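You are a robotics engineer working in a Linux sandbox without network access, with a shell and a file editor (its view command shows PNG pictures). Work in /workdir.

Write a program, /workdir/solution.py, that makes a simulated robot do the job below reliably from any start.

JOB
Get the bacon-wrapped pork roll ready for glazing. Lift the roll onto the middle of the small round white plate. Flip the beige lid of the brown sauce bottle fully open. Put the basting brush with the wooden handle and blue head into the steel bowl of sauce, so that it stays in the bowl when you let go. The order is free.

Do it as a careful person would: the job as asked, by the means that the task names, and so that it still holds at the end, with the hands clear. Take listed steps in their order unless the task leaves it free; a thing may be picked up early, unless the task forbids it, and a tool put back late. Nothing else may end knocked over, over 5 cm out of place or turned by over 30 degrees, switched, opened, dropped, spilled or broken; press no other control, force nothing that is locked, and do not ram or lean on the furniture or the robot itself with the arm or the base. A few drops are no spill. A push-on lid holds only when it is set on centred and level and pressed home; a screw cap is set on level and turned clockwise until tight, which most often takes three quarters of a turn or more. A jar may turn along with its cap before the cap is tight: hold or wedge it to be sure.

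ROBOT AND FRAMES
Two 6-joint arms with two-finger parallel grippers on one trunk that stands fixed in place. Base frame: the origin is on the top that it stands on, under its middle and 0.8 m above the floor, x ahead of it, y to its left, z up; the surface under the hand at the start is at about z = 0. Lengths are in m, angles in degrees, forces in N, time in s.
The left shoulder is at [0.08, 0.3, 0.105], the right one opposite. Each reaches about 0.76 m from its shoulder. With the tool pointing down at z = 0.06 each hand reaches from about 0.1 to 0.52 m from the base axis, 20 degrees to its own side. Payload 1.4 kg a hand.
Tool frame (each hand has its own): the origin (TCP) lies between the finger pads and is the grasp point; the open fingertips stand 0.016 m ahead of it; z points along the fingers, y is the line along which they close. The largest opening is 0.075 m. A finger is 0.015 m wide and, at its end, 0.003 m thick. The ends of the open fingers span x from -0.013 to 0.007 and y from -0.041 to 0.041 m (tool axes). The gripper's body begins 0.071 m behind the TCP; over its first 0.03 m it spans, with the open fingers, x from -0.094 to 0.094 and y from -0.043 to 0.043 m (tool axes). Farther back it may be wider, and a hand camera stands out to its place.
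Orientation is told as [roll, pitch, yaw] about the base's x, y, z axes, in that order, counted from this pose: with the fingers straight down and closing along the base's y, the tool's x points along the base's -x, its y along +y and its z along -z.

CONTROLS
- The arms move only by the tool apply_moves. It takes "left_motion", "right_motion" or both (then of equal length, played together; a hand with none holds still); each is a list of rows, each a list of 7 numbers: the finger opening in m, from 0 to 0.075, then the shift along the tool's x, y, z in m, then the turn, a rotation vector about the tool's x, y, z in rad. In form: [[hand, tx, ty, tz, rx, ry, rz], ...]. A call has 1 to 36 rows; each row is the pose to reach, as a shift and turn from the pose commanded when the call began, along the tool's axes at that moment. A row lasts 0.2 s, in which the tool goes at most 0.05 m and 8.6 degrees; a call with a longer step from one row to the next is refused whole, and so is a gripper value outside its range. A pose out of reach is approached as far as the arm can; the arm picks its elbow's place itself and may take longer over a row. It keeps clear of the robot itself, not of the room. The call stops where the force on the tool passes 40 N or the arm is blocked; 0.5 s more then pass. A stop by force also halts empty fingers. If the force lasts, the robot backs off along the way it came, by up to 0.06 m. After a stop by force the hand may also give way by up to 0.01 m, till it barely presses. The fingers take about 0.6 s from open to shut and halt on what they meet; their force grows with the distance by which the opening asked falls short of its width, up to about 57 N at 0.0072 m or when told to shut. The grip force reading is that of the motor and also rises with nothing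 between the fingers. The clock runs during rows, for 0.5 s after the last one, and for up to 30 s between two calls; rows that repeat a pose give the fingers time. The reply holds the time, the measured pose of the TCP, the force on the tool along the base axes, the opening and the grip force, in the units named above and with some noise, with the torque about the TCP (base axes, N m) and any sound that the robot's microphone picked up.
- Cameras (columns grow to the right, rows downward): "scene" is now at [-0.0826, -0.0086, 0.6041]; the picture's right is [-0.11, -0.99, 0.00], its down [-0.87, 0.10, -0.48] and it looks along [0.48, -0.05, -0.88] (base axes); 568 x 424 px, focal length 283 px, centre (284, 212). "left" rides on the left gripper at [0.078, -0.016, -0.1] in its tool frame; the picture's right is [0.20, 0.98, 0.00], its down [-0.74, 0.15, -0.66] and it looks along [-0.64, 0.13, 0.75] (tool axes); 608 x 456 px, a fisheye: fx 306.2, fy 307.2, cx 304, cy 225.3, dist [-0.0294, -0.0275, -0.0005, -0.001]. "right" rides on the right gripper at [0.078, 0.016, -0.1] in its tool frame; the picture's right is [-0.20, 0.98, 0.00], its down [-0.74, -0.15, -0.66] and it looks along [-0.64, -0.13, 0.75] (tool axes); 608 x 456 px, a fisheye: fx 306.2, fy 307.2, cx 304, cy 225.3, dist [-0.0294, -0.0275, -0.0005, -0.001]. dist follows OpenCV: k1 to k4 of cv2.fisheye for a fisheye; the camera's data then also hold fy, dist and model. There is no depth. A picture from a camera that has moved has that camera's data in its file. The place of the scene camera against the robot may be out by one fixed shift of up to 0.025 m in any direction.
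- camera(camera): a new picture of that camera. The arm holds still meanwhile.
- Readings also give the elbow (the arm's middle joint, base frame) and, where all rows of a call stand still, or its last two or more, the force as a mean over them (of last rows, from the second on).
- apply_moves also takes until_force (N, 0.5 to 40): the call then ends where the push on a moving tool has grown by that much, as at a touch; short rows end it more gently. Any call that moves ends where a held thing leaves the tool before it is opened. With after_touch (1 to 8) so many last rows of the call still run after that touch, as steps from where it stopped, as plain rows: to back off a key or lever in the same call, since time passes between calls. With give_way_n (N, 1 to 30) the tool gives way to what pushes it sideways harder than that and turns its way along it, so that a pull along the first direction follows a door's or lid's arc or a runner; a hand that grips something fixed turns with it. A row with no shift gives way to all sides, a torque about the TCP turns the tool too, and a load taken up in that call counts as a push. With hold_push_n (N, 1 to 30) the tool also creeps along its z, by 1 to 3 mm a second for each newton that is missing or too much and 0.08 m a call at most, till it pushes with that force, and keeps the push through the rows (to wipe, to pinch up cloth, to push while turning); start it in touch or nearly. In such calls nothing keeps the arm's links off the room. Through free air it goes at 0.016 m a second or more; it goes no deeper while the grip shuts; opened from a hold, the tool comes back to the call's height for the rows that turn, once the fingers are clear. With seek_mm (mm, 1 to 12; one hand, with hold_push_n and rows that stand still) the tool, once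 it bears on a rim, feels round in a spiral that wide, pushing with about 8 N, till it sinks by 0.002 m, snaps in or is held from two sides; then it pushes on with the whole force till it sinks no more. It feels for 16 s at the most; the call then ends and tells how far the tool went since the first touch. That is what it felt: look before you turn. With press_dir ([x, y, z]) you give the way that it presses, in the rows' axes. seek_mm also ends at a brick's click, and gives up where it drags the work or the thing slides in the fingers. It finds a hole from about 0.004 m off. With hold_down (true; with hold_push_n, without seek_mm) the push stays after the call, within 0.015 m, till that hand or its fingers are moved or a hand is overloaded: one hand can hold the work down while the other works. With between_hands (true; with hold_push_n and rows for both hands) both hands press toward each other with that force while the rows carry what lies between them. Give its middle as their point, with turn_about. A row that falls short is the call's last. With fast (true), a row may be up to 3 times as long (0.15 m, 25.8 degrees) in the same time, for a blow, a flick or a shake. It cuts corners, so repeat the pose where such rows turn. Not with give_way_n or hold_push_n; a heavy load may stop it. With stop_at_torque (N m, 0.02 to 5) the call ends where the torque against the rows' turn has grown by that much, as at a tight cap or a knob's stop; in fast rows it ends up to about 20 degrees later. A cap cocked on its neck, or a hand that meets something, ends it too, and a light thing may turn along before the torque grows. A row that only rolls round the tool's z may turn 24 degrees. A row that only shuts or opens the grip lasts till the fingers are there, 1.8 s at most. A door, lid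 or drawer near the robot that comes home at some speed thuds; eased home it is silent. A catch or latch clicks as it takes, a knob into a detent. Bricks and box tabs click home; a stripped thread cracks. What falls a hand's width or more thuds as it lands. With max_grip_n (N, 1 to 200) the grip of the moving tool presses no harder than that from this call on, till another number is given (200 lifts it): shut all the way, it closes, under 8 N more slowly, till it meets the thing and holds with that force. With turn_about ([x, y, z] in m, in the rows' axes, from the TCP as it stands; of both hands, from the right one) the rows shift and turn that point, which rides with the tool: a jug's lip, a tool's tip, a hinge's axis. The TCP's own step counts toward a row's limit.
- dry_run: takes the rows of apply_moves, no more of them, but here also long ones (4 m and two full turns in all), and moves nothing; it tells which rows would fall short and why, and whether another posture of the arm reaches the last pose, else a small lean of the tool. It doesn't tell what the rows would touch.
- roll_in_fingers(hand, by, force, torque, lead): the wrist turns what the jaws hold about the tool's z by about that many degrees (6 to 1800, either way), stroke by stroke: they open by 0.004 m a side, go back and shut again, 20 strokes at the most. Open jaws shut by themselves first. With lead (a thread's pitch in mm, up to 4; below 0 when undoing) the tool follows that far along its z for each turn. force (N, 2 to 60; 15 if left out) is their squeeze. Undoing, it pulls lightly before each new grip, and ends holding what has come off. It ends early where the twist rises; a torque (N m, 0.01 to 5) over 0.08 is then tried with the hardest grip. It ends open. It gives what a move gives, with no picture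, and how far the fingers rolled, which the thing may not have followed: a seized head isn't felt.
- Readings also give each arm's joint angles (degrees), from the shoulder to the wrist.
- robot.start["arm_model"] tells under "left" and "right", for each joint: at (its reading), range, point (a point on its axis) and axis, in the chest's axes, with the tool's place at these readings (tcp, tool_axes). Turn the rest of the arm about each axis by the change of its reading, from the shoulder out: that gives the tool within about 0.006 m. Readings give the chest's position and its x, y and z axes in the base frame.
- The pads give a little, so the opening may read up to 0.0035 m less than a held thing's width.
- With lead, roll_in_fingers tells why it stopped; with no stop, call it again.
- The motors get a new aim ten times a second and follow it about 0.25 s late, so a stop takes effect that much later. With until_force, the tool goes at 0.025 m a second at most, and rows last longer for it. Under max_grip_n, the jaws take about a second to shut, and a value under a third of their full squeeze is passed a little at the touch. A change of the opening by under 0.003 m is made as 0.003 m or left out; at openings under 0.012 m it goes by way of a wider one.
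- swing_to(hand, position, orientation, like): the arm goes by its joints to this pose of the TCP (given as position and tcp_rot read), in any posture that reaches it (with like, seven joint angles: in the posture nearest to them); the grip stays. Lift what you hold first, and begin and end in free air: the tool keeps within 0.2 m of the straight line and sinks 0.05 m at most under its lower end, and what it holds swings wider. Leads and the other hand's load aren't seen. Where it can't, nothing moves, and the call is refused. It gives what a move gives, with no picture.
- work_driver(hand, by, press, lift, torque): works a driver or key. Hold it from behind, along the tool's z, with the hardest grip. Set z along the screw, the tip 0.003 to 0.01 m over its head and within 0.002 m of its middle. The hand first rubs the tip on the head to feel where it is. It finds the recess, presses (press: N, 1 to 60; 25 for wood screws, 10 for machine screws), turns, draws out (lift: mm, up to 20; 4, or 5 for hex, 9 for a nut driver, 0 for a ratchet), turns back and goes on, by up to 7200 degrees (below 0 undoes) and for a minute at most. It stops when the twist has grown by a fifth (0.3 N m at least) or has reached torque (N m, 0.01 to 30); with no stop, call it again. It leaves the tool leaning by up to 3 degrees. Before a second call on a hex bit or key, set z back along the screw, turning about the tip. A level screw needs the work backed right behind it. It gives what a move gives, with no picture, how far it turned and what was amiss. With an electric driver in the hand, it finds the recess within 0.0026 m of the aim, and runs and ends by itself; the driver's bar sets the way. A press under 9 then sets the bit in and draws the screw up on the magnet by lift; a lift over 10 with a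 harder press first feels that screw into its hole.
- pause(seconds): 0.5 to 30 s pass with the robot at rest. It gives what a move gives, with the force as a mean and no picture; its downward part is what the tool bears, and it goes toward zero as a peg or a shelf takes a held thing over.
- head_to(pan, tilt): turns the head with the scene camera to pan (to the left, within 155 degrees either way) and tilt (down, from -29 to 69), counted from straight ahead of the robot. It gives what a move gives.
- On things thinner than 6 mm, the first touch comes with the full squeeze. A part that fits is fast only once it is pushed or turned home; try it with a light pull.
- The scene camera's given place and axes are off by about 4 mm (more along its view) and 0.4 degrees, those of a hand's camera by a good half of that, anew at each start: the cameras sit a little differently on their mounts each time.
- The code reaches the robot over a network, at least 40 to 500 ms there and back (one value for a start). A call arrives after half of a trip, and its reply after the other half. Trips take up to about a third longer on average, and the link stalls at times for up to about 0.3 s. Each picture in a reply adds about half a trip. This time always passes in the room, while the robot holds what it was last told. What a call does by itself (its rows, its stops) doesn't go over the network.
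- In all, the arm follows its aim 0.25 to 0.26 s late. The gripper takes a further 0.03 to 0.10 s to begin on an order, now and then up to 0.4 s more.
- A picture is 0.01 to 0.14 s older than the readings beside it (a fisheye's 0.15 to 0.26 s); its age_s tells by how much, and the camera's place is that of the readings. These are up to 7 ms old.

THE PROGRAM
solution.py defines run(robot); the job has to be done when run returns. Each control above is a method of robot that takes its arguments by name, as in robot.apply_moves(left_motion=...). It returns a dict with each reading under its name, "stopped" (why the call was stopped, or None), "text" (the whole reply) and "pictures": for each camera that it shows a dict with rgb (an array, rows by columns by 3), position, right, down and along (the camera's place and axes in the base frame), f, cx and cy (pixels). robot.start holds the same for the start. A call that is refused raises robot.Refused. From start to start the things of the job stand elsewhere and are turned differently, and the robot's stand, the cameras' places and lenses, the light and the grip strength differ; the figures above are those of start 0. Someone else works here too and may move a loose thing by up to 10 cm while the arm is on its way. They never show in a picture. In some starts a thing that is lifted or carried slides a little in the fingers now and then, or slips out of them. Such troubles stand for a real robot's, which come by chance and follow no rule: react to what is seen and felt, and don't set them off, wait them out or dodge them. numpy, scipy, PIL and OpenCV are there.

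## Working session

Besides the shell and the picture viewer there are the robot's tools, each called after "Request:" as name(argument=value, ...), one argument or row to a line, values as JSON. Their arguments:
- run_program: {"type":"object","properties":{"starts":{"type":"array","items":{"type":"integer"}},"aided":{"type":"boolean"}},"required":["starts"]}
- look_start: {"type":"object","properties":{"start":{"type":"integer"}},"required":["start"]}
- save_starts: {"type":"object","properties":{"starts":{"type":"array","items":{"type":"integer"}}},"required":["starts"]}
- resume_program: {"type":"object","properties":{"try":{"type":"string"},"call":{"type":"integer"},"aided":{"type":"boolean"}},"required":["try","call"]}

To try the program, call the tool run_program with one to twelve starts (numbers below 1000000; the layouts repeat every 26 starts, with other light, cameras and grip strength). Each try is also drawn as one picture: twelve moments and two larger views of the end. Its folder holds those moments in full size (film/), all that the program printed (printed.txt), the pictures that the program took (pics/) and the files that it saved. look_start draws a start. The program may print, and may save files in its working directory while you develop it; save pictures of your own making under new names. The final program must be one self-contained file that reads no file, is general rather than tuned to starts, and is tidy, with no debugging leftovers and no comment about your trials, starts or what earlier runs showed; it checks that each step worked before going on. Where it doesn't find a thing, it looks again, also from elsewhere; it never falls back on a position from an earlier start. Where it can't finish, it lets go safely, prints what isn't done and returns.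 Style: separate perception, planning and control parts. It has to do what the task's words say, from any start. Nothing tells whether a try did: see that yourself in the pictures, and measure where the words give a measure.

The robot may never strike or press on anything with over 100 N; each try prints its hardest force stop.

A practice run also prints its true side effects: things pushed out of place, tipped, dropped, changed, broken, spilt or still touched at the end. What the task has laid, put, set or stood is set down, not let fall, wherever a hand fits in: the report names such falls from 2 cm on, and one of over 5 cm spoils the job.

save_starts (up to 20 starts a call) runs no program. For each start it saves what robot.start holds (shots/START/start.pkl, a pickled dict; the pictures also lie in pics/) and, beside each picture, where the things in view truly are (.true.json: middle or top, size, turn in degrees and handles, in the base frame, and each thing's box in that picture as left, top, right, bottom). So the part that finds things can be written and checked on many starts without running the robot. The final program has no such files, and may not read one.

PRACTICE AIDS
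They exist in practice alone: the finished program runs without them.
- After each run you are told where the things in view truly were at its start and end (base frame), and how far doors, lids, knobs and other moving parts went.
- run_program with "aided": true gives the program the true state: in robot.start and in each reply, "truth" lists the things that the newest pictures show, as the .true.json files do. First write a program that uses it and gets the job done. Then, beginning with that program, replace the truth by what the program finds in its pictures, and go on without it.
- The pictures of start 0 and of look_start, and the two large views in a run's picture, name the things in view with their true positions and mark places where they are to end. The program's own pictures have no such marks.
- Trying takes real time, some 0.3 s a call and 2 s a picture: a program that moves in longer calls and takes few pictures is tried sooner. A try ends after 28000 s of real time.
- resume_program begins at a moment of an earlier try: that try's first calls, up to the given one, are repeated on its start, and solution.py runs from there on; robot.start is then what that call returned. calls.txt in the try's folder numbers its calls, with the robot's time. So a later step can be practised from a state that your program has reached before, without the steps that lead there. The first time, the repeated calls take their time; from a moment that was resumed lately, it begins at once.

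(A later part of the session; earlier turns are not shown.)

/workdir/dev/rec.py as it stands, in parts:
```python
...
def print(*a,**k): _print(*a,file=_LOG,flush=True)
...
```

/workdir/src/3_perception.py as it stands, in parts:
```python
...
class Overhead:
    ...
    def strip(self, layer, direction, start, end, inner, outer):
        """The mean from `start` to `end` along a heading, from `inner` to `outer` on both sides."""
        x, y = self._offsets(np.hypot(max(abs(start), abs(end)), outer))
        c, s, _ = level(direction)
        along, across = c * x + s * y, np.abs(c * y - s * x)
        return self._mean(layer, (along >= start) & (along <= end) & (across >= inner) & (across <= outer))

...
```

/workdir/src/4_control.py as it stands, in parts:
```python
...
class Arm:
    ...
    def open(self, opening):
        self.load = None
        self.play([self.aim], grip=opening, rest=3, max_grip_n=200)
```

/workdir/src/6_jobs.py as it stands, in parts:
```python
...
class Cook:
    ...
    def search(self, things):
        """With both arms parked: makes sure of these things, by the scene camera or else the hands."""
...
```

Request:
run_program(
  starts=[3,4,5,6,7,8,9,10,11,12],
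  aided=true,
)

```text
start 3: the program ran to its end; ended at 236 s after 124 calls; force stops 0; side effects: none; picture: runs/018_start3/film.png
truly, at the start (base frame, m): bacon-wrapped pork roll middle [0.438, 0.284, 0.043]; side plate top [0.38, -0.02, 0.006], turned -90.0 degrees; sauce flip lid middle [0.239, 0.1, 0.191], turned to -0.0 degrees (shut 0.0, open 150.0); pastry brush middle [0.251, -0.171, 0.022], turned -92.0 degrees; steel sauce bowl middle [0.44, -0.185, 0.026], turned -90.0 degrees; clear zip bag middle [0.466, 0.287, 0.02], its own corners [[0.355, 0.435, 0.02], [0.329, 0.163, 0.02], [0.578, 0.139, 0.02], [0.604, 0.411, 0.02]], 100% lying open; pounded pork cutlet middle [0.376, -0.386, 0.007]; ham slice middle [0.487, -0.337, 0.003], its own corners [[0.437, -0.287, 0.003], [0.437, -0.387, 0.003], [0.537, -0.387, 0.003], [0.537, -0.287, 0.003]], 100% lying open; white prep tray middle [0.485, -0.39, 0.008], turned -90.0 degrees; tongs middle [0.268, -0.386, 0.015], turned -90.0 degrees; shaker flap middle [0.539, 0.442, 0.167], turned to 62.0 degrees (shut 0.0, open 130.0); slab of sliced bacon middle [0.354, 0.474, 0.026]; black sifter cap middle [0.542, 0.448, 0.145], turned -90.0 degrees; barbecue rub shaker middle [0.542, 0.448, 0.086], turned -90.0 degrees; Swiss cheese slice middle [0.487, -0.445, 0.003], its own corners [[0.442, -0.4, 0.003], [0.442, -0.49, 0.003], [0.532, -0.49, 0.003], [0.532, -0.4, 0.003]], 100% lying open; bamboo cutting board middle [0.59, 0.287, 0.01], turned -92.0 degrees
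truly, at the end (base frame, m): bacon-wrapped pork roll middle [0.379, -0.022, 0.029]; side plate top [0.38, -0.02, 0.006], turned -90.0 degrees; sauce flip lid middle [0.281, 0.1, 0.195], turned to 150.0 degrees (shut 0.0, open 150.0); pastry brush middle [0.442, -0.132, 0.057], turned -90.0 degrees; steel sauce bowl middle [0.44, -0.185, 0.026], turned -90.0 degrees; tongs middle [0.268, -0.386, 0.015], turned -90.0 degrees; barbecue sauce bottle middle [0.24, 0.1, 0.093], turned -90.0 degrees; pounded pork cutlet middle [0.376, -0.386, 0.007]; slab of sliced bacon middle [0.354, 0.474, 0.026]; clear zip bag middle [0.465, 0.286, 0.02], its own corners [[0.355, 0.436, 0.02], [0.326, 0.163, 0.02], [0.575, 0.137, 0.02], [0.604, 0.409, 0.02]], 100% lying open; shaker flap middle [0.539, 0.442, 0.167], turned to 62.0 degrees (shut 0.0, open 130.0); bacon wrapper middle [0.346, 0.498, 0.018], its own corners [[0.187, 0.54, 0.023], [0.229, 0.368, 0.0], [0.525, 0.465, 0.02], [0.382, 0.596, 0.07]], 99% lying open; black sifter cap middle [0.542, 0.448, 0.145], turned -90.0 degrees; ham slice middle [0.487, -0.337, 0.003], its own corners [[0.437, -0.287, 0.003], [0.437, -0.387, 0.003], [0.537, -0.387, 0.003], [0.537, -0.287, 0.003]], 100% lying open; barbecue rub shaker middle [0.542, 0.448, 0.086], turned -90.0 degrees; white prep tray middle [0.485, -0.39, 0.008], turned -90.0 degrees
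truly, parts that move: sauce flip lid turns from 0 (shut) to 150 (open) degrees: -0 at the start, -0 to 150 on the way, 150 at the end; shaker flap turns from 0 (shut) to 130 (open) degrees: 62 at the start, 62 to 62 on the way, 62 at the end
All three steps are done.

start 4: the program ran to its end; ended at 210 s after 121 calls; force stops 0; side effects: none; picture: runs/018_start4/film.png
truly, at the start (base frame, m): bacon-wrapped pork roll middle [0.438, 0.184, 0.043]; side plate top [0.38, -0.12, 0.006], turned -90.0 degrees; sauce flip lid middle [0.239, 0.0, 0.191], turned to -0.0 degrees (shut 0.0, open 150.0); pastry brush middle [0.251, -0.271, 0.022], turned -92.0 degrees; steel sauce bowl middle [0.44, -0.285, 0.026], turned -90.0 degrees; slab of sliced bacon middle [0.354, 0.374, 0.026]; black sifter cap middle [0.542, 0.348, 0.145], turned -90.0 degrees; barbecue rub shaker middle [0.542, 0.348, 0.086], turned -90.0 degrees; bacon wrapper middle [0.346, 0.398, 0.018], its own corners [[0.187, 0.44, 0.023], [0.229, 0.268, 0.0], [0.525, 0.365, 0.02], [0.382, 0.496, 0.07]], 99% lying open; clear zip bag middle [0.466, 0.187, 0.02], its own corners [[0.355, 0.335, 0.02], [0.329, 0.063, 0.02], [0.578, 0.039, 0.02], [0.604, 0.311, 0.02]], 100% lying open; ham slice middle [0.487, -0.437, 0.003], its own corners [[0.437, -0.387, 0.003], [0.437, -0.487, 0.003], [0.537, -0.487, 0.003], [0.537, -0.387, 0.003]], 100% lying open; side plate middle [0.38, -0.12, 0.01], turned -90.0 degrees; pounded pork cutlet middle [0.376, -0.486, 0.007]; white prep tray middle [0.485, -0.49, 0.008], turned -90.0 degrees; bamboo cutting board middle [0.59, 0.187, 0.01], turned -92.0 degrees; tongs middle [0.268, -0.486, 0.015], turned -90.0 degrees
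truly, at the end (base frame, m): bacon-wrapped pork roll middle [0.379, -0.123, 0.029]; side plate top [0.38, -0.12, 0.006], turned -90.0 degrees; sauce flip lid middle [0.281, 0.001, 0.195], turned to 150.0 degrees (shut 0.0, open 150.0); pastry brush middle [0.441, -0.231, 0.057], turned -90.0 degrees; steel sauce bowl middle [0.44, -0.285, 0.026], turned -90.0 degrees; slab of sliced bacon middle [0.354, 0.374, 0.026]; bacon wrapper middle [0.346, 0.398, 0.018], its own corners [[0.187, 0.44, 0.023], [0.229, 0.268, 0.0], [0.525, 0.365, 0.02], [0.382, 0.496, 0.07]], 99% lying open; shaker flap middle [0.539, 0.342, 0.167], turned to 62.0 degrees (shut 0.0, open 130.0); tongs middle [0.268, -0.486, 0.015], turned -90.0 degrees; black sifter cap middle [0.542, 0.348, 0.145], turned -90.0 degrees; pounded pork cutlet middle [0.376, -0.486, 0.007]; barbecue rub shaker middle [0.542, 0.348, 0.086], turned -90.0 degrees; clear zip bag middle [0.464, 0.186, 0.02], its own corners [[0.355, 0.336, 0.02], [0.325, 0.064, 0.02], [0.574, 0.037, 0.02], [0.604, 0.309, 0.02]], 100% lying open; side plate middle [0.38, -0.12, 0.01], turned -90.0 degrees; ham slice middle [0.487, -0.437, 0.003], its own corners [[0.437, -0.387, 0.003], [0.437, -0.487, 0.003], [0.537, -0.487, 0.003], [0.537, -0.387, 0.003]], 100% lying open; barbecue sauce bottle middle [0.24, 0.0, 0.093], turned -90.0 degrees
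truly, parts that move: sauce flip lid turns from 0 (shut) to 150 (open) degrees: -0 at the start, -0 to 150 on the way, 150 at the end; shaker flap turns from 0 (shut) to 130 (open) degrees: 62 at the start, 62 to 62 on the way, 62 at the end
All three steps are done.

start 5: the program ran to its end; ended at 252 s after 130 calls; force stops 0; side effects: none; picture: runs/018_start5/film.png
truly, at the start (base frame, m): bacon-wrapped pork roll middle [0.438, 0.234, 0.043]; side plate top [0.38, -0.07, 0.006], turned -90.0 degrees; sauce flip lid middle [0.239, 0.05, 0.191], turned to -0.0 degrees (shut 0.0, open 150.0); pastry brush middle [0.251, -0.221, 0.022], turned -92.0 degrees; steel sauce bowl middle [0.44, -0.235, 0.026], turned -90.0 degrees; clear zip bag middle [0.466, 0.237, 0.02], its own corners [[0.355, 0.385, 0.02], [0.329, 0.113, 0.02], [0.578, 0.089, 0.02], [0.604, 0.361, 0.02]], 100% lying open; slab of sliced bacon middle [0.354, 0.424, 0.026]; shaker flap middle [0.539, 0.392, 0.167], turned to 62.0 degrees (shut 0.0, open 130.0); black sifter cap middle [0.542, 0.398, 0.145], turned -90.0 degrees; ham slice middle [0.487, -0.387, 0.003], its own corners [[0.437, -0.337, 0.003], [0.437, -0.437, 0.003], [0.537, -0.437, 0.003], [0.537, -0.337, 0.003]], 100% lying open; barbecue rub shaker middle [0.542, 0.398, 0.086], turned -90.0 degrees; pounded pork cutlet middle [0.376, -0.436, 0.007]; bacon wrapper middle [0.346, 0.448, 0.018], its own corners [[0.187, 0.49, 0.023], [0.229, 0.318, 0.0], [0.525, 0.415, 0.02], [0.382, 0.546, 0.07]], 99% lying open; white prep tray middle [0.485, -0.44, 0.008], turned -90.0 degrees; tongs middle [0.268, -0.436, 0.015], turned -90.0 degrees; bamboo cutting board middle [0.59, 0.237, 0.01], turned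 -92.0 degrees
truly, at the end (base frame, m): bacon-wrapped pork roll middle [0.38, -0.069, 0.029]; side plate top [0.38, -0.07, 0.006], turned -90.0 degrees; sauce flip lid middle [0.282, 0.05, 0.195], turned to 150.0 degrees (shut 0.0, open 150.0); pastry brush middle [0.439, -0.18, 0.057], turned -88.0 degrees; steel sauce bowl middle [0.44, -0.235, 0.026], turned -90.0 degrees; slab of sliced bacon middle [0.354, 0.424, 0.026]; tongs middle [0.268, -0.436, 0.015], turned -90.0 degrees; bacon wrapper middle [0.346, 0.448, 0.018], its own corners [[0.187, 0.49, 0.023], [0.229, 0.318, 0.0], [0.525, 0.415, 0.02], [0.382, 0.546, 0.07]], 99% lying open; shaker flap middle [0.539, 0.392, 0.167], turned to 62.0 degrees (shut 0.0, open 130.0); black sifter cap middle [0.542, 0.398, 0.145], turned -90.0 degrees; pounded pork cutlet middle [0.376, -0.436, 0.007]; barbecue sauce bottle middle [0.24, 0.05, 0.093], turned -89.0 degrees; clear zip bag middle [0.465, 0.236, 0.02], its own corners [[0.355, 0.386, 0.02], [0.326, 0.113, 0.02], [0.574, 0.087, 0.02], [0.603, 0.36, 0.02]], 100% lying open; barbecue rub shaker middle [0.542, 0.398, 0.086], turned -90.0 degrees; ham slice middle [0.487, -0.387, 0.003], its own corners [[0.437, -0.337, 0.003], [0.437, -0.437, 0.003], [0.537, -0.437, 0.003], [0.537, -0.337, 0.003]], 100% lying open; white prep tray middle [0.485, -0.44, 0.008], turned -90.0 degrees
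truly, parts that move: sauce flip lid turns from 0 (shut) to 150 (open) degrees: -0 at the start, -0 to 150 on the way, 150 at the end; shaker flap turns from 0 (shut) to 130 (open) degrees: 62 at the start, 62 to 62 on the way, 62 at the end
Brush into the bowl: the brush has moved.
All three steps are done.

start 6: the program ran to its end; ended at 213 s after 122 calls; force stops 0; side effects: none; picture: runs/018_start6/film.png
truly, at the start (base frame, m): bacon-wrapped pork roll middle [0.438, 0.284, 0.043]; side plate top [0.38, -0.02, 0.006], turned -90.0 degrees; sauce flip lid middle [0.239, 0.1, 0.191], turned to -0.0 degrees (shut 0.0, open 150.0); pastry brush middle [0.251, -0.171, 0.022], turned -92.0 degrees; steel sauce bowl middle [0.44, -0.185, 0.026], turned -90.0 degrees; clear zip bag middle [0.466, 0.287, 0.02], its own corners [[0.355, 0.435, 0.02], [0.329, 0.163, 0.02], [0.578, 0.139, 0.02], [0.604, 0.411, 0.02]], 100% lying open; pounded pork cutlet middle [0.376, -0.386, 0.007]; ham slice middle [0.487, -0.337, 0.003], its own corners [[0.437, -0.287, 0.003], [0.437, -0.387, 0.003], [0.537, -0.387, 0.003], [0.537, -0.287, 0.003]], 100% lying open; white prep tray middle [0.485, -0.39, 0.008], turned -90.0 degrees; tongs middle [0.268, -0.386, 0.015], turned -90.0 degrees; shaker flap middle [0.539, 0.442, 0.167], turned to 62.0 degrees (shut 0.0, open 130.0); slab of sliced bacon middle [0.354, 0.474, 0.026]; black sifter cap middle [0.542, 0.448, 0.145], turned -90.0 degrees; barbecue rub shaker middle [0.542, 0.448, 0.086], turned -90.0 degrees; Swiss cheese slice middle [0.487, -0.445, 0.003], its own corners [[0.442, -0.4, 0.003], [0.442, -0.49, 0.003], [0.532, -0.49, 0.003], [0.532, -0.4, 0.003]], 100% lying open; bamboo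 cutting board middle [0.59, 0.287, 0.01], turned -92.0 degrees
truly, at the end (base frame, m): bacon-wrapped pork roll middle [0.379, -0.025, 0.029]; side plate top [0.38, -0.02, 0.006], turned -90.0 degrees; sauce flip lid middle [0.282, 0.1, 0.195], turned to 150.0 degrees (shut 0.0, open 150.0); pastry brush middle [0.44, -0.132, 0.056], turned -90.0 degrees; steel sauce bowl middle [0.44, -0.185, 0.026], turned -90.0 degrees; tongs middle [0.268, -0.386, 0.015], turned -90.0 degrees; barbecue sauce bottle middle [0.241, 0.1, 0.093], turned -89.0 degrees; pounded pork cutlet middle [0.376, -0.386, 0.007]; slab of sliced bacon middle [0.354, 0.474, 0.026]; bacon wrapper middle [0.346, 0.498, 0.018], its own corners [[0.187, 0.54, 0.023], [0.229, 0.368, 0.0], [0.525, 0.465, 0.02], [0.382, 0.596, 0.07]], 99% lying open; shaker flap middle [0.539, 0.442, 0.167], turned to 62.0 degrees (shut 0.0, open 130.0); clear zip bag middle [0.466, 0.287, 0.02], its own corners [[0.355, 0.436, 0.02], [0.327, 0.163, 0.02], [0.576, 0.138, 0.02], [0.604, 0.41, 0.02]], 100% lying open; black sifter cap middle [0.542, 0.448, 0.145], turned -90.0 degrees; ham slice middle [0.487, -0.337, 0.003], its own corners [[0.437, -0.287, 0.003], [0.437, -0.387, 0.003], [0.537, -0.387, 0.003], [0.537, -0.287, 0.003]], 100% lying open; white prep tray middle [0.485, -0.39, 0.008], turned -90.0 degrees; barbecue rub shaker middle [0.542, 0.448, 0.086], turned -90.0 degrees
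truly, parts that move: sauce flip lid turns from 0 (shut) to 150 (open) degrees: -0 at the start, -0 to 150 on the way, 150 at the end; shaker flap turns from 0 (shut) to 130 (open) degrees: 62 at the start, 62 to 62 on the way, 62 at the end
All three steps are done.

start 7: the program ran to its end; ended at 236 s after 134 calls; force stops 0; side effects: none; picture: runs/018_start7/film.png
truly, at the start (base frame, m): bacon-wrapped pork roll middle [0.438, 0.184, 0.043]; side plate top [0.38, -0.12, 0.006], turned -90.0 degrees; sauce flip lid middle [0.239, 0.0, 0.191], turned to -0.0 degrees (shut 0.0, open 150.0); pastry brush middle [0.251, -0.271, 0.022], turned -92.0 degrees; steel sauce bowl middle [0.44, -0.285, 0.026], turned -90.0 degrees; slab of sliced bacon middle [0.354, 0.374, 0.026]; black sifter cap middle [0.542, 0.348, 0.145], turned -90.0 degrees; barbecue rub shaker middle [0.542, 0.348, 0.086], turned -90.0 degrees; bacon wrapper middle [0.346, 0.398, 0.018], its own corners [[0.187, 0.44, 0.023], [0.229, 0.268, 0.0], [0.525, 0.365, 0.02], [0.382, 0.496, 0.07]], 99% lying open; clear zip bag middle [0.466, 0.187, 0.02], its own corners [[0.355, 0.335, 0.02], [0.329, 0.063, 0.02], [0.578, 0.039, 0.02], [0.604, 0.311, 0.02]], 100% lying open; ham slice middle [0.487, -0.437, 0.003], its own corners [[0.437, -0.387, 0.003], [0.437, -0.487, 0.003], [0.537, -0.487, 0.003], [0.537, -0.387, 0.003]], 100% lying open; side plate middle [0.38, -0.12, 0.01], turned -90.0 degrees; pounded pork cutlet middle [0.376, -0.486, 0.007]; white prep tray middle [0.485, -0.49, 0.008], turned -90.0 degrees; tongs middle [0.268, -0.486, 0.015], turned -90.0 degrees; bamboo cutting board middle [0.59, 0.187, 0.01], turned -92.0 degrees
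truly, at the end (base frame, m): bacon-wrapped pork roll middle [0.378, -0.125, 0.029]; side plate top [0.38, -0.12, 0.006], turned -90.0 degrees; sauce flip lid middle [0.279, 0.003, 0.195], turned to 150.0 degrees (shut 0.0, open 150.0); pastry brush middle [0.448, -0.231, 0.057], turned -98.0 degrees; steel sauce bowl middle [0.44, -0.285, 0.026], turned -90.0 degrees; slab of sliced bacon middle [0.354, 0.374, 0.026]; bacon wrapper middle [0.346, 0.398, 0.018], its own corners [[0.187, 0.44, 0.023], [0.229, 0.268, 0.0], [0.525, 0.365, 0.02], [0.382, 0.496, 0.07]], 99% lying open; shaker flap middle [0.539, 0.342, 0.167], turned to 62.0 degrees (shut 0.0, open 130.0); black sifter cap middle [0.542, 0.348, 0.145], turned -90.0 degrees; tongs middle [0.268, -0.486, 0.015], turned -90.0 degrees; barbecue rub shaker middle [0.542, 0.348, 0.086], turned -90.0 degrees; pounded pork cutlet middle [0.376, -0.486, 0.007]; clear zip bag middle [0.466, 0.187, 0.02], its own corners [[0.356, 0.336, 0.02], [0.327, 0.064, 0.02], [0.576, 0.037, 0.02], [0.605, 0.31, 0.02]], 100% lying open; side plate middle [0.38, -0.12, 0.01], turned -90.0 degrees; barbecue sauce bottle middle [0.238, 0.003, 0.093], turned -89.0 degrees; ham slice middle [0.487, -0.437, 0.003], its own corners [[0.437, -0.387, 0.003], [0.437, -0.487, 0.003], [0.537, -0.487, 0.003], [0.537, -0.387, 0.003]], 100% lying open
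truly, parts that move: sauce flip lid turns from 0 (shut) to 150 (open) degrees: -0 at the start, -0 to 150 on the way, 150 at the end; shaker flap turns from 0 (shut) to 130 (open) degrees: 62 at the start, 62 to 62 on the way, 62 at the end
All three steps are done.

start 8: the program ran to its end; ended at 236 s after 122 calls; force stops 0; side effects: none; picture: runs/018_start8/film.png
truly, at the start (base frame, m): bacon-wrapped pork roll middle [0.438, 0.234, 0.043]; side plate top [0.38, -0.07, 0.006], turned -90.0 degrees; sauce flip lid middle [0.239, 0.05, 0.191], turned to -0.0 degrees (shut 0.0, open 150.0); pastry brush middle [0.251, -0.221, 0.022], turned -92.0 degrees; steel sauce bowl middle [0.44, -0.235, 0.026], turned -90.0 degrees; clear zip bag middle [0.466, 0.237, 0.02], its own corners [[0.355, 0.385, 0.02], [0.329, 0.113, 0.02], [0.578, 0.089, 0.02], [0.604, 0.361, 0.02]], 100% lying open; slab of sliced bacon middle [0.354, 0.424, 0.026]; shaker flap middle [0.539, 0.392, 0.167], turned to 62.0 degrees (shut 0.0, open 130.0); black sifter cap middle [0.542, 0.398, 0.145], turned -90.0 degrees; barbecue rub shaker middle [0.542, 0.398, 0.086], turned -90.0 degrees; ham slice middle [0.487, -0.387, 0.003], its own corners [[0.437, -0.337, 0.003], [0.437, -0.437, 0.003], [0.537, -0.437, 0.003], [0.537, -0.337, 0.003]], 100% lying open; bacon wrapper middle [0.346, 0.448, 0.018], its own corners [[0.187, 0.49, 0.023], [0.229, 0.318, 0.0], [0.525, 0.415, 0.02], [0.382, 0.546, 0.07]], 99% lying open; pounded pork cutlet middle [0.376, -0.436, 0.007]; white prep tray middle [0.485, -0.44, 0.008], turned -90.0 degrees; tongs middle [0.268, -0.436, 0.015], turned -90.0 degrees; bamboo cutting board middle [0.59, 0.237, 0.01], turned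 -92.0 degrees
truly, at the end (base frame, m): bacon-wrapped pork roll middle [0.381, -0.07, 0.029]; side plate top [0.38, -0.07, 0.006], turned -90.0 degrees; sauce flip lid middle [0.282, 0.049, 0.195], turned to 150.0 degrees (shut 0.0, open 150.0); pastry brush middle [0.439, -0.181, 0.057], turned -89.0 degrees; steel sauce bowl middle [0.44, -0.235, 0.026], turned -90.0 degrees; slab of sliced bacon middle [0.354, 0.424, 0.026]; tongs middle [0.268, -0.436, 0.015], turned -90.0 degrees; bacon wrapper middle [0.346, 0.448, 0.018], its own corners [[0.187, 0.49, 0.023], [0.229, 0.318, 0.0], [0.525, 0.415, 0.02], [0.382, 0.546, 0.07]], 99% lying open; shaker flap middle [0.539, 0.392, 0.167], turned to 62.0 degrees (shut 0.0, open 130.0); black sifter cap middle [0.542, 0.398, 0.145], turned -90.0 degrees; pounded pork cutlet middle [0.376, -0.436, 0.007]; clear zip bag middle [0.467, 0.238, 0.02], its own corners [[0.354, 0.384, 0.02], [0.331, 0.111, 0.02], [0.58, 0.091, 0.02], [0.603, 0.364, 0.02]], 100% lying open; barbecue sauce bottle middle [0.24, 0.05, 0.093], turned -91.0 degrees; barbecue rub shaker middle [0.542, 0.398, 0.086], turned -90.0 degrees; ham slice middle [0.487, -0.387, 0.003], its own corners [[0.437, -0.337, 0.003], [0.437, -0.437, 0.003], [0.537, -0.437, 0.003], [0.537, -0.337, 0.003]], 100% lying open; white prep tray middle [0.485, -0.44, 0.008], turned -90.0 degrees
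truly, parts that move: sauce flip lid turns from 0 (shut) to 150 (open) degrees: -0 at the start, -0 to 150 on the way, 150 at the end; shaker flap turns from 0 (shut) to 130 (open) degrees: 62 at the start, 62 to 62 on the way, 62 at the end
All three steps are done.

start 9: the program ran to its end; ended at 238 s after 121 calls; force stops 0; side effects: none; picture: runs/018_start9/film.png
truly, at the start (base frame, m): bacon-wrapped pork roll middle [0.438, 0.284, 0.043]; side plate top [0.38, -0.02, 0.006], turned -90.0 degrees; sauce flip lid middle [0.239, 0.1, 0.191], turned to -0.0 degrees (shut 0.0, open 150.0); pastry brush middle [0.251, -0.171, 0.022], turned -92.0 degrees; steel sauce bowl middle [0.44, -0.185, 0.026], turned -90.0 degrees; clear zip bag middle [0.466, 0.287, 0.02], its own corners [[0.355, 0.435, 0.02], [0.329, 0.163, 0.02], [0.578, 0.139, 0.02], [0.604, 0.411, 0.02]], 100% lying open; pounded pork cutlet middle [0.376, -0.386, 0.007]; ham slice middle [0.487, -0.337, 0.003], its own corners [[0.437, -0.287, 0.003], [0.437, -0.387, 0.003], [0.537, -0.387, 0.003], [0.537, -0.287, 0.003]], 100% lying open; white prep tray middle [0.485, -0.39, 0.008], turned -90.0 degrees; tongs middle [0.268, -0.386, 0.015], turned -90.0 degrees; shaker flap middle [0.539, 0.442, 0.167], turned to 62.0 degrees (shut 0.0, open 130.0); slab of sliced bacon middle [0.354, 0.474, 0.026]; black sifter cap middle [0.542, 0.448, 0.145], turned -90.0 degrees; barbecue rub shaker middle [0.542, 0.448, 0.086], turned -90.0 degrees; Swiss cheese slice middle [0.487, -0.445, 0.003], its own corners [[0.442, -0.4, 0.003], [0.442, -0.49, 0.003], [0.532, -0.49, 0.003], [0.532, -0.4, 0.003]], 100% lying open; bamboo cutting board middle [0.59, 0.287, 0.01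], turned -92.0 degrees
truly, at the end (base frame, m): bacon-wrapped pork roll middle [0.38, -0.023, 0.029]; side plate top [0.38, -0.02, 0.006], turned -90.0 degrees; sauce flip lid middle [0.281, 0.1, 0.195], turned to 150.0 degrees (shut 0.0, open 150.0); pastry brush middle [0.44, -0.131, 0.057], turned -91.0 degrees; steel sauce bowl middle [0.44, -0.185, 0.026], turned -90.0 degrees; tongs middle [0.268, -0.386, 0.015], turned -90.0 degrees; barbecue sauce bottle middle [0.24, 0.1, 0.093], turned -90.0 degrees; pounded pork cutlet middle [0.376, -0.386, 0.007]; slab of sliced bacon middle [0.354, 0.474, 0.026]; bacon wrapper middle [0.346, 0.498, 0.018], its own corners [[0.187, 0.54, 0.023], [0.229, 0.368, 0.0], [0.525, 0.465, 0.02], [0.382, 0.596, 0.07]], 99% lying open; shaker flap middle [0.539, 0.442, 0.167], turned to 62.0 degrees (shut 0.0, open 130.0); clear zip bag middle [0.465, 0.287, 0.02], its own corners [[0.355, 0.436, 0.02], [0.327, 0.163, 0.02], [0.576, 0.138, 0.02], [0.604, 0.41, 0.02]], 100% lying open; black sifter cap middle [0.542, 0.448, 0.145], turned -90.0 degrees; ham slice middle [0.487, -0.337, 0.003], its own corners [[0.437, -0.287, 0.003], [0.437, -0.387, 0.003], [0.537, -0.387, 0.003], [0.537, -0.287, 0.003]], 100% lying open; white prep tray middle [0.485, -0.39, 0.008], turned -90.0 degrees; barbecue rub shaker middle [0.542, 0.448, 0.086], turned -90.0 degrees
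truly, parts that move: sauce flip lid turns from 0 (shut) to 150 (open) degrees: -0 at the start, -0 to 150 on the way, 150 at the end; shaker flap turns from 0 (shut) to 130 (open) degrees: 62 at the start, 62 to 62 on the way, 62 at the end
All three steps are done.

start 10: the program ran to its end; ended at 250 s after 122 calls; force stops 0; side effects: none; picture: runs/018_start10/film.png
truly, at the start (base frame, m): bacon-wrapped pork roll middle [0.438, 0.184, 0.043]; side plate top [0.38, -0.12, 0.006], turned -90.0 degrees; sauce flip lid middle [0.239, 0.0, 0.191], turned to -0.0 degrees (shut 0.0, open 150.0); pastry brush middle [0.251, -0.271, 0.022], turned -92.0 degrees; steel sauce bowl middle [0.44, -0.285, 0.026], turned -90.0 degrees; slab of sliced bacon middle [0.354, 0.374, 0.026]; black sifter cap middle [0.542, 0.348, 0.145], turned -90.0 degrees; barbecue rub shaker middle [0.542, 0.348, 0.086], turned -90.0 degrees; bacon wrapper middle [0.346, 0.398, 0.018], its own corners [[0.187, 0.44, 0.023], [0.229, 0.268, 0.0], [0.525, 0.365, 0.02], [0.382, 0.496, 0.07]], 99% lying open; clear zip bag middle [0.466, 0.187, 0.02], its own corners [[0.355, 0.335, 0.02], [0.329, 0.063, 0.02], [0.578, 0.039, 0.02], [0.604, 0.311, 0.02]], 100% lying open; ham slice middle [0.487, -0.437, 0.003], its own corners [[0.437, -0.387, 0.003], [0.437, -0.487, 0.003], [0.537, -0.487, 0.003], [0.537, -0.387, 0.003]], 100% lying open; side plate middle [0.38, -0.12, 0.01], turned -90.0 degrees; pounded pork cutlet middle [0.376, -0.486, 0.007]; white prep tray middle [0.485, -0.49, 0.008], turned -90.0 degrees; tongs middle [0.268, -0.486, 0.015], turned -90.0 degrees; bamboo cutting board middle [0.59, 0.187, 0.01], turned -92.0 degrees
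truly, at the end (base frame, m): bacon-wrapped pork roll middle [0.378, -0.123, 0.029]; side plate top [0.38, -0.12, 0.006], turned -90.0 degrees; sauce flip lid middle [0.28, 0.002, 0.195], turned to 150.0 degrees (shut 0.0, open 150.0); pastry brush middle [0.45, -0.231, 0.058], turned -99.0 degrees; steel sauce bowl middle [0.44, -0.285, 0.026], turned -90.0 degrees; slab of sliced bacon middle [0.354, 0.374, 0.026]; bacon wrapper middle [0.346, 0.398, 0.018], its own corners [[0.187, 0.44, 0.023], [0.229, 0.268, 0.0], [0.525, 0.365, 0.02], [0.382, 0.496, 0.07]], 99% lying open; shaker flap middle [0.539, 0.342, 0.167], turned to 62.0 degrees (shut 0.0, open 130.0); tongs middle [0.268, -0.486, 0.015], turned -90.0 degrees; black sifter cap middle [0.542, 0.348, 0.145], turned -90.0 degrees; pounded pork cutlet middle [0.376, -0.486, 0.007]; barbecue rub shaker middle [0.542, 0.348, 0.086], turned -90.0 degrees; clear zip bag middle [0.465, 0.187, 0.02], its own corners [[0.355, 0.336, 0.02], [0.327, 0.063, 0.02], [0.576, 0.038, 0.02], [0.604, 0.31, 0.02]], 100% lying open; side plate middle [0.38, -0.12, 0.01], turned -90.0 degrees; ham slice middle [0.487, -0.437, 0.003], its own corners [[0.437, -0.387, 0.003], [0.437, -0.487, 0.003], [0.537, -0.487, 0.003], [0.537, -0.387, 0.003]], 100% lying open; barbecue sauce bottle middle [0.238, 0.001, 0.093], turned -89.0 degrees
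truly, parts that move: sauce flip lid turns from 0 (shut) to 150 (open) degrees: -0 at the start, -0 to 150 on the way, 150 at the end; shaker flap turns from 0 (shut) to 130 (open) degrees: 62 at the start, 62 to 62 on the way, 62 at the end
All three steps are done.

start 11: the program ran to its end; ended at 206 s after 120 calls; force stops 0; side effects: none; picture: runs/018_start11/film.png
truly, at the start (base frame, m): bacon-wrapped pork roll middle [0.438, 0.234, 0.043]; side plate top [0.38, -0.07, 0.006], turned -90.0 degrees; sauce flip lid middle [0.239, 0.05, 0.191], turned to -0.0 degrees (shut 0.0, open 150.0); pastry brush middle [0.251, -0.221, 0.022], turned -92.0 degrees; steel sauce bowl middle [0.44, -0.235, 0.026], turned -90.0 degrees; clear zip bag middle [0.466, 0.237, 0.02], its own corners [[0.355, 0.385, 0.02], [0.329, 0.113, 0.02], [0.578, 0.089, 0.02], [0.604, 0.361, 0.02]], 100% lying open; slab of sliced bacon middle [0.354, 0.424, 0.026]; shaker flap middle [0.539, 0.392, 0.167], turned to 62.0 degrees (shut 0.0, open 130.0); black sifter cap middle [0.542, 0.398, 0.145], turned -90.0 degrees; ham slice middle [0.487, -0.387, 0.003], its own corners [[0.437, -0.337, 0.003], [0.437, -0.437, 0.003], [0.537, -0.437, 0.003], [0.537, -0.337, 0.003]], 100% lying open; barbecue rub shaker middle [0.542, 0.398, 0.086], turned -90.0 degrees; pounded pork cutlet middle [0.376, -0.436, 0.007]; bacon wrapper middle [0.346, 0.448, 0.018], its own corners [[0.187, 0.49, 0.023], [0.229, 0.318, 0.0], [0.525, 0.415, 0.02], [0.382, 0.546, 0.07]], 99% lying open; white prep tray middle [0.485, -0.44, 0.008], turned -90.0 degrees; tongs middle [0.268, -0.436, 0.015], turned -90.0 degrees; bamboo cutting board middle [0.59, 0.237, 0.01], turned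 -92.0 degrees
truly, at the end (base frame, m): bacon-wrapped pork roll middle [0.381, -0.075, 0.029]; side plate top [0.38, -0.07, 0.006], turned -90.0 degrees; sauce flip lid middle [0.285, 0.053, 0.195], turned to 150.0 degrees (shut 0.0, open 150.0); pastry brush middle [0.439, -0.179, 0.058], turned -88.0 degrees; steel sauce bowl middle [0.44, -0.235, 0.026], turned -90.0 degrees; slab of sliced bacon middle [0.354, 0.424, 0.026]; tongs middle [0.268, -0.436, 0.015], turned -90.0 degrees; bacon wrapper middle [0.346, 0.448, 0.018], its own corners [[0.187, 0.49, 0.023], [0.229, 0.318, 0.0], [0.525, 0.415, 0.02], [0.382, 0.546, 0.07]], 99% lying open; shaker flap middle [0.539, 0.392, 0.167], turned to 62.0 degrees (shut 0.0, open 130.0); pounded pork cutlet middle [0.376, -0.436, 0.007]; black sifter cap middle [0.542, 0.398, 0.145], turned -90.0 degrees; barbecue sauce bottle middle [0.243, 0.052, 0.093], turned -88.0 degrees; clear zip bag middle [0.464, 0.236, 0.02], its own corners [[0.354, 0.386, 0.02], [0.326, 0.113, 0.02], [0.575, 0.087, 0.02], [0.603, 0.36, 0.02]], 100% lying open; barbecue rub shaker middle [0.542, 0.398, 0.086], turned -90.0 degrees; ham slice middle [0.487, -0.387, 0.003], its own corners [[0.437, -0.337, 0.003], [0.437, -0.437, 0.003], [0.537, -0.437, 0.003], [0.537, -0.337, 0.003]], 100% lying open; white prep tray middle [0.485, -0.44, 0.008], turned -90.0 degrees
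truly, parts that move: sauce flip lid turns from 0 (shut) to 150 (open) degrees: -0 at the start, -0 to 150 on the way, 150 at the end; shaker flap turns from 0 (shut) to 130 (open) degrees: 62 at the start, 62 to 62 on the way, 62 at the end
All three steps are done.

start 12: the program ran to its end; ended at 206 s after 124 calls; force stops 0; side effects: none; picture: runs/018_start12/film.png
truly, at the start (base frame, m): bacon-wrapped pork roll middle [0.438, 0.284, 0.043]; side plate top [0.38, -0.02, 0.006], turned -90.0 degrees; sauce flip lid middle [0.239, 0.1, 0.191], turned to -0.0 degrees (shut 0.0, open 150.0); pastry brush middle [0.251, -0.171, 0.022], turned -92.0 degrees; steel sauce bowl middle [0.44, -0.185, 0.026], turned -90.0 degrees; clear zip bag middle [0.466, 0.287, 0.02], its own corners [[0.355, 0.435, 0.02], [0.329, 0.163, 0.02], [0.578, 0.139, 0.02], [0.604, 0.411, 0.02]], 100% lying open; pounded pork cutlet middle [0.376, -0.386, 0.007]; ham slice middle [0.487, -0.337, 0.003], its own corners [[0.437, -0.287, 0.003], [0.437, -0.387, 0.003], [0.537, -0.387, 0.003], [0.537, -0.287, 0.003]], 100% lying open; white prep tray middle [0.485, -0.39, 0.008], turned -90.0 degrees; tongs middle [0.268, -0.386, 0.015], turned -90.0 degrees; shaker flap middle [0.539, 0.442, 0.167], turned to 62.0 degrees (shut 0.0, open 130.0); black sifter cap middle [0.542, 0.448, 0.145], turned -90.0 degrees; slab of sliced bacon middle [0.354, 0.474, 0.026]; Swiss cheese slice middle [0.487, -0.445, 0.003], its own corners [[0.442, -0.4, 0.003], [0.442, -0.49, 0.003], [0.532, -0.49, 0.003], [0.532, -0.4, 0.003]], 100% lying open; barbecue rub shaker middle [0.542, 0.448, 0.086], turned -90.0 degrees; bamboo cutting board middle [0.59, 0.287, 0.01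], turned -92.0 degrees
truly, at the end (base frame, m): bacon-wrapped pork roll middle [0.38, -0.024, 0.029]; side plate top [0.38, -0.02, 0.006], turned -90.0 degrees; sauce flip lid middle [0.279, 0.101, 0.195], turned to 150.0 degrees (shut 0.0, open 150.0); pastry brush middle [0.439, -0.13, 0.058], turned -89.0 degrees; steel sauce bowl middle [0.44, -0.185, 0.026], turned -90.0 degrees; tongs middle [0.268, -0.386, 0.015], turned -90.0 degrees; barbecue sauce bottle middle [0.237, 0.101, 0.093], turned -90.0 degrees; pounded pork cutlet middle [0.376, -0.386, 0.007]; slab of sliced bacon middle [0.354, 0.474, 0.026]; bacon wrapper middle [0.346, 0.498, 0.018], its own corners [[0.187, 0.54, 0.023], [0.229, 0.368, 0.0], [0.525, 0.465, 0.02], [0.382, 0.596, 0.07]], 99% lying open; shaker flap middle [0.539, 0.442, 0.167], turned to 62.0 degrees (shut 0.0, open 130.0); clear zip bag middle [0.465, 0.286, 0.02], its own corners [[0.355, 0.435, 0.02], [0.326, 0.163, 0.02], [0.575, 0.137, 0.02], [0.603, 0.409, 0.02]], 100% lying open; black sifter cap middle [0.542, 0.448, 0.145], turned -90.0 degrees; ham slice middle [0.487, -0.337, 0.003], its own corners [[0.437, -0.287, 0.003], [0.437, -0.387, 0.003], [0.537, -0.387, 0.003], [0.537, -0.287, 0.003]], 100% lying open; white prep tray middle [0.485, -0.39, 0.008], turned -90.0 degrees; barbecue rub shaker middle [0.542, 0.448, 0.086], turned -90.0 degrees
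truly, parts that move: sauce flip lid turns from 0 (shut) to 150 (open) degrees: -0 at the start, -0 to 150 on the way, 150 at the end; shaker flap turns from 0 (shut) to 130 (open) degrees: 62 at the start, 62 to 62 on the way, 62 at the end
All three steps are done.
```

```bash
cd /workdir && cat > dev/sum.py <<'E'
import sys,glob,re
for d in sorted(glob.glob(f'/workdir/runs/{sys.argv[1]}_start*'),key=lambda d:int(d.split('start')[1])):
    L=open(d+'/log.txt').read().split('\n')
    sup={}
    for l in L:
        m=re.match(r'\s+detect (\w+) v(\d+) (\w+) (\[.*?\]|None) ([\d.]+)',l)
        if m: sup.setdefault(m[1],[]).append((float(m[5]),m[2]+m[3][0]))
    g=lambda k:[l.split(k)[1].strip() for l in L if l.startswith('   '+k)]
    snaps=sum('press<snap' in l for l in L)
    ch=[re.search(r'change \[(.*?)\] ([\d.]+)',l) for l in L if l.startswith('   load')]
    mx=max(max(abs(float(x)) for x in c[1].split()) for c in ch) if ch else 0; ma=max(float(c[2]) for c in ch) if ch else 0
    print(d.split('start')[1],' '.join(f'{k[:3]}{min(v)[0]}@{min(v)[1]}' for k,v in sup.items()),'cal',[x.split()[:2] for x in g('solve')],'tab',[x.split()[1] for x in g('find_tab')],'lid',[x.split()[1] for x in g('find_lid')],'snap',snaps-1,'hold',g('hold_bottle'),'slide',mx,ma,'ver',[x.split()[1] for x in g('verify')])
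    for l in L:
        if l.startswith('TROUBLE'): print('     ',l[:150])
E
python3 dev/sum.py 018; python3 dev/sum.py 017; grep -n -B14 -A14 TROUBLE runs/018_start5/log.txt | cut -c1-170
```

```text
3 pla0.73@14r bow0.68@35s rol0.76@19l bru0.7@14r bot0.81@38r cal [['0.48', '59']] tab ['177.0'] lid ['0.0', '58.0', '150.0', '150.0'] snap 6 hold ['left -77 -0.22 80 2'] slide 2.4 6.2 ver ['0.0034', '0.055']
4 pla0.88@25l bow0.85@34r rol0.79@18l bru0.68@14r bot0.72@38r cal [['0.5', '72']] tab ['179.0'] lid ['2.0', '30.0', '152.0', '152.0'] snap 3 hold ['left -90 -0.09 70 14'] slide 3.1 3.9 ver ['0.0032', '0.0538']
5 pla0.8@14r bow0.64@38s rol0.78@24l bru0.31@49s bot0.74@41r cal [['0.4', '54']] tab ['176.0'] lid ['4.0', '40.0', '148.0', '146.0'] snap 4 hold ['left -74 -0.22 70 14'] slide 2.8 4.0 ver ['0.0006', '0.0567']
      TROUBLE the brush has moved
6 pla0.75@14r bow0.62@35s rol0.8@14r bru0.5@46s bot0.74@37l cal [['0.49', '68']] tab ['180.0'] lid ['2.0', '38.0', '152.0', '150.0'] snap 3 hold ['left -78 -0.22 80 2'] slide 2.3 3.4 ver ['0.0022', '0.055']
7 pla0.81@14r bow0.61@48s rol0.87@14r bru0.16@48s bot0.77@39l cal [['0.46', '65']] tab ['177.0'] lid ['2.0', '0.0', '36.0', '150.0', '150.0'] snap 7 hold ['left -90 -0.09 70 14'] slide 6.8 4.2 ver ['0.0037', '0.0574']
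8 pla0.77@14r bow0.77@35s rol0.76@24l bru0.73@46s bot0.72@38r cal [['0.47', '53']] tab ['180.0'] lid ['0.0', '34.0', '150.0', '150.0'] snap 3 hold ['right 84 -0.09 -70 14'] slide 2.7 4.3 ver ['0.0088', '0.0552']
9 pla0.69@14r bow0.65@35s rol0.82@25l bru0.11@46s bot0.69@14r cal [['0.45', '50']] tab ['179.0'] lid ['2.0', '38.0', '150.0', '152.0'] snap 3 hold ['left -77 -0.22 80 2'] slide 4.1 1.7 ver ['0.0016', '0.0557']
10 pla0.79@14r bow0.7@35s rol0.81@24l bru0.15@35s bot0.81@14r cal [['0.43', '58']] tab ['176.0'] lid ['6.0', '30.0', '148.0', '146.0'] snap 3 hold ['left -88 -0.09 70 14'] slide 3.4 2.1 ver ['0.0053', '0.0563']
11 pla0.87@14r bow0.7@35s rol0.82@25l bru0.68@35s bot0.72@38r cal [['0.46', '49']] tab ['177.0'] lid ['4.0', '32.0', '148.0', '146.0'] snap 3 hold ['left -75 -0.22 70 14'] slide 1.4 1.0 ver ['0.0014', '0.0577']
12 pla0.7@14r bow0.63@46s rol0.81@19l bru0.28@35s bot0.8@38r cal [['0.43', '54']] tab ['176.0'] lid ['2.0', '42.0', '146.0', '148.0'] snap 5 hold ['left -77 -0.22 80 2'] slide 2.3 1.8 ver ['0.0014', '0.058']
1 pla0.87@25l bow0.69@46s rol0.82@18l bru0.0@46s bot0.78@38r cal [['0.42', '59']] tab ['177.0'] lid ['2.0', '40.0', '150.0', '148.0'] snap 5 hold ['left -80 -0.22 70 14'] slide 2.4 2.0 ver ['0.0064', '0.0569']
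2 pla0.72@14r bow0.74@35s rol0.84@25l bru0.65@35s bot0.76@42r cal [['0.41', '62']] tab ['178.0'] lid ['2.0', '34.0', '152.0', '150.0'] snap 3 hold ['left -74 -0.22 70 14'] slide 2.8 2.2 ver ['0.0019', '0.0569']
41-   detect plate v25 left [ 0.3824 -0.0666  0.02  ] 1.0 T [0.38, -0.07, 0.006] -90.0  
42-   observe plate True [ 0.3817 -0.0652  0.0203]
43-   detect roll v25 left [  0.3794  -0.0748   0.021  162.3122] 0.96 T [0.38, -0.069, 0.029]   
44-   observe roll True [  0.3813  -0.0648   0.0289 161.2598]
45-   verify True 0.0006
46-#56 l t99 cpu0.5 go<withdraw n15 aim [0.27 0.32 0.26] err [ 0.6  1.1 -3.1] F [0.2, 0.4, -1.9] w 0.0749 
47-   plan_grasp right (180, 80, 0.033) 0.045
48-#58 r t102 cpu1.3 go<inspect n6 aim [ 0.202 -0.207  0.111] err [-3.1 -0.1  1.1] F [-0.8, -1.4, -1.8] w 0.0749 
49-   detect brush v27 right [  0.2607  -0.2252   0.0138 264.6449  13.8325] 0.96 T [0.251, -0.221, 0.022] -92.0 11 
50-   observe brush True [  0.2607  -0.2252   0.0138 264.6449  13.8325]
51-   plan_grasp right (180, 80, 0.033) 0.045
52-#60 r t108 cpu1.4 go<pick_up n15 aim [ 0.264 -0.188  0.086] err [-1.3  0.3  0.7] F [-1.9, -2.1, -1.1] w 0.045 
53-   detect brush v28 right [  0.2442  -0.1285   0.0075 307.509   -1.4166] 1.0 T [0.247, -0.123, 0.005] -53.0 179 
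54-   observe brush True [  0.2442  -0.1285   0.0075 307.509   -1.4166]
55:TROUBLE the brush has moved
56-#62 r t113 cpu0.8 go<withdraw n13 aim [ 0.27 -0.32  0.26] err [ 1.4 -1.8  1.3] F [-1.0, 1.0, -2.0] w 0.045 
57-   plan_grasp right (180, 80, 0.033) 0.045
58-#64 r t118 cpu2.5 go<inspect n7 aim [ 0.198 -0.148  0.094] err [-1.4  0.7  0.2] F [-0.8, 0.0, 1.4] w 0.045 
59-   detect brush v30 right [  0.2586  -0.1234  -0.0044 303.929    2.7481] 0.96 T [0.247, -0.123, 0.005] -53.0 179 
60-   observe brush True [  0.2455  -0.1267   0.0051 306.2487  -0.1854]
61-#66 r t124 cpu0.9 go<pick_up n15 aim [ 0.234 -0.112  0.084] err [0.2 0.4 0. ] F [-2.5, -1.8, -0.3] w 0.045 
62-   detect brush v31 right [  0.2479  -0.1286   0.0074 306.3615   2.5133] 0.97 T [0.247, -0.123, 0.005] -53.0 179 
63-   observe brush True [  0.2474  -0.1268   0.0041 306.9714  -0.366 ]
64-#68 r t126 cpu0.7 pick_up<carry n2 aim [ 0.235 -0.11   0.068] err [-0.9  0.   1.6] F [0.0, 0.5, 1.1] w 0.045 
65-#69 r t129 cpu0.0 feel<pick_up n10 aim [ 0.23  -0.103  0.023] err [-2.6 -0.5  1.2] F [1.0, 0.0, 0.7] w 0.045 
66-#70 r t131 cpu0.0 feel<pick_up n3 aim [ 0.226 -0.101  0.012] err [0. 0. 0.] F [1.0, -0.6, 0.9] w 0.045 stopped in row 4 (right hand): the force on the tool changed by 
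67-#71 r t132 cpu0.0 pick_up<carry n1 aim [ 0.226 -0.101  0.013] err [ 0.1 -0.1 -1.1] F [-0.4, 0.3, -1.1] w 0.045 
68-#72 r t136 cpu0.0 shut<pick_up n1 aim [ 0.226 -0.101  0.013] err [-0.6  0.7 -0.5] F [1.4, 2.0, 0.3] w 0.0159 
69-#73 r t137 cpu0.0 pick_up<carry n3 aim [ 0.228 -0.101  0.054] err [-0.3  1.6 -1.4] F [-0.5, -0.7, -2.1] w 0.0159 
```

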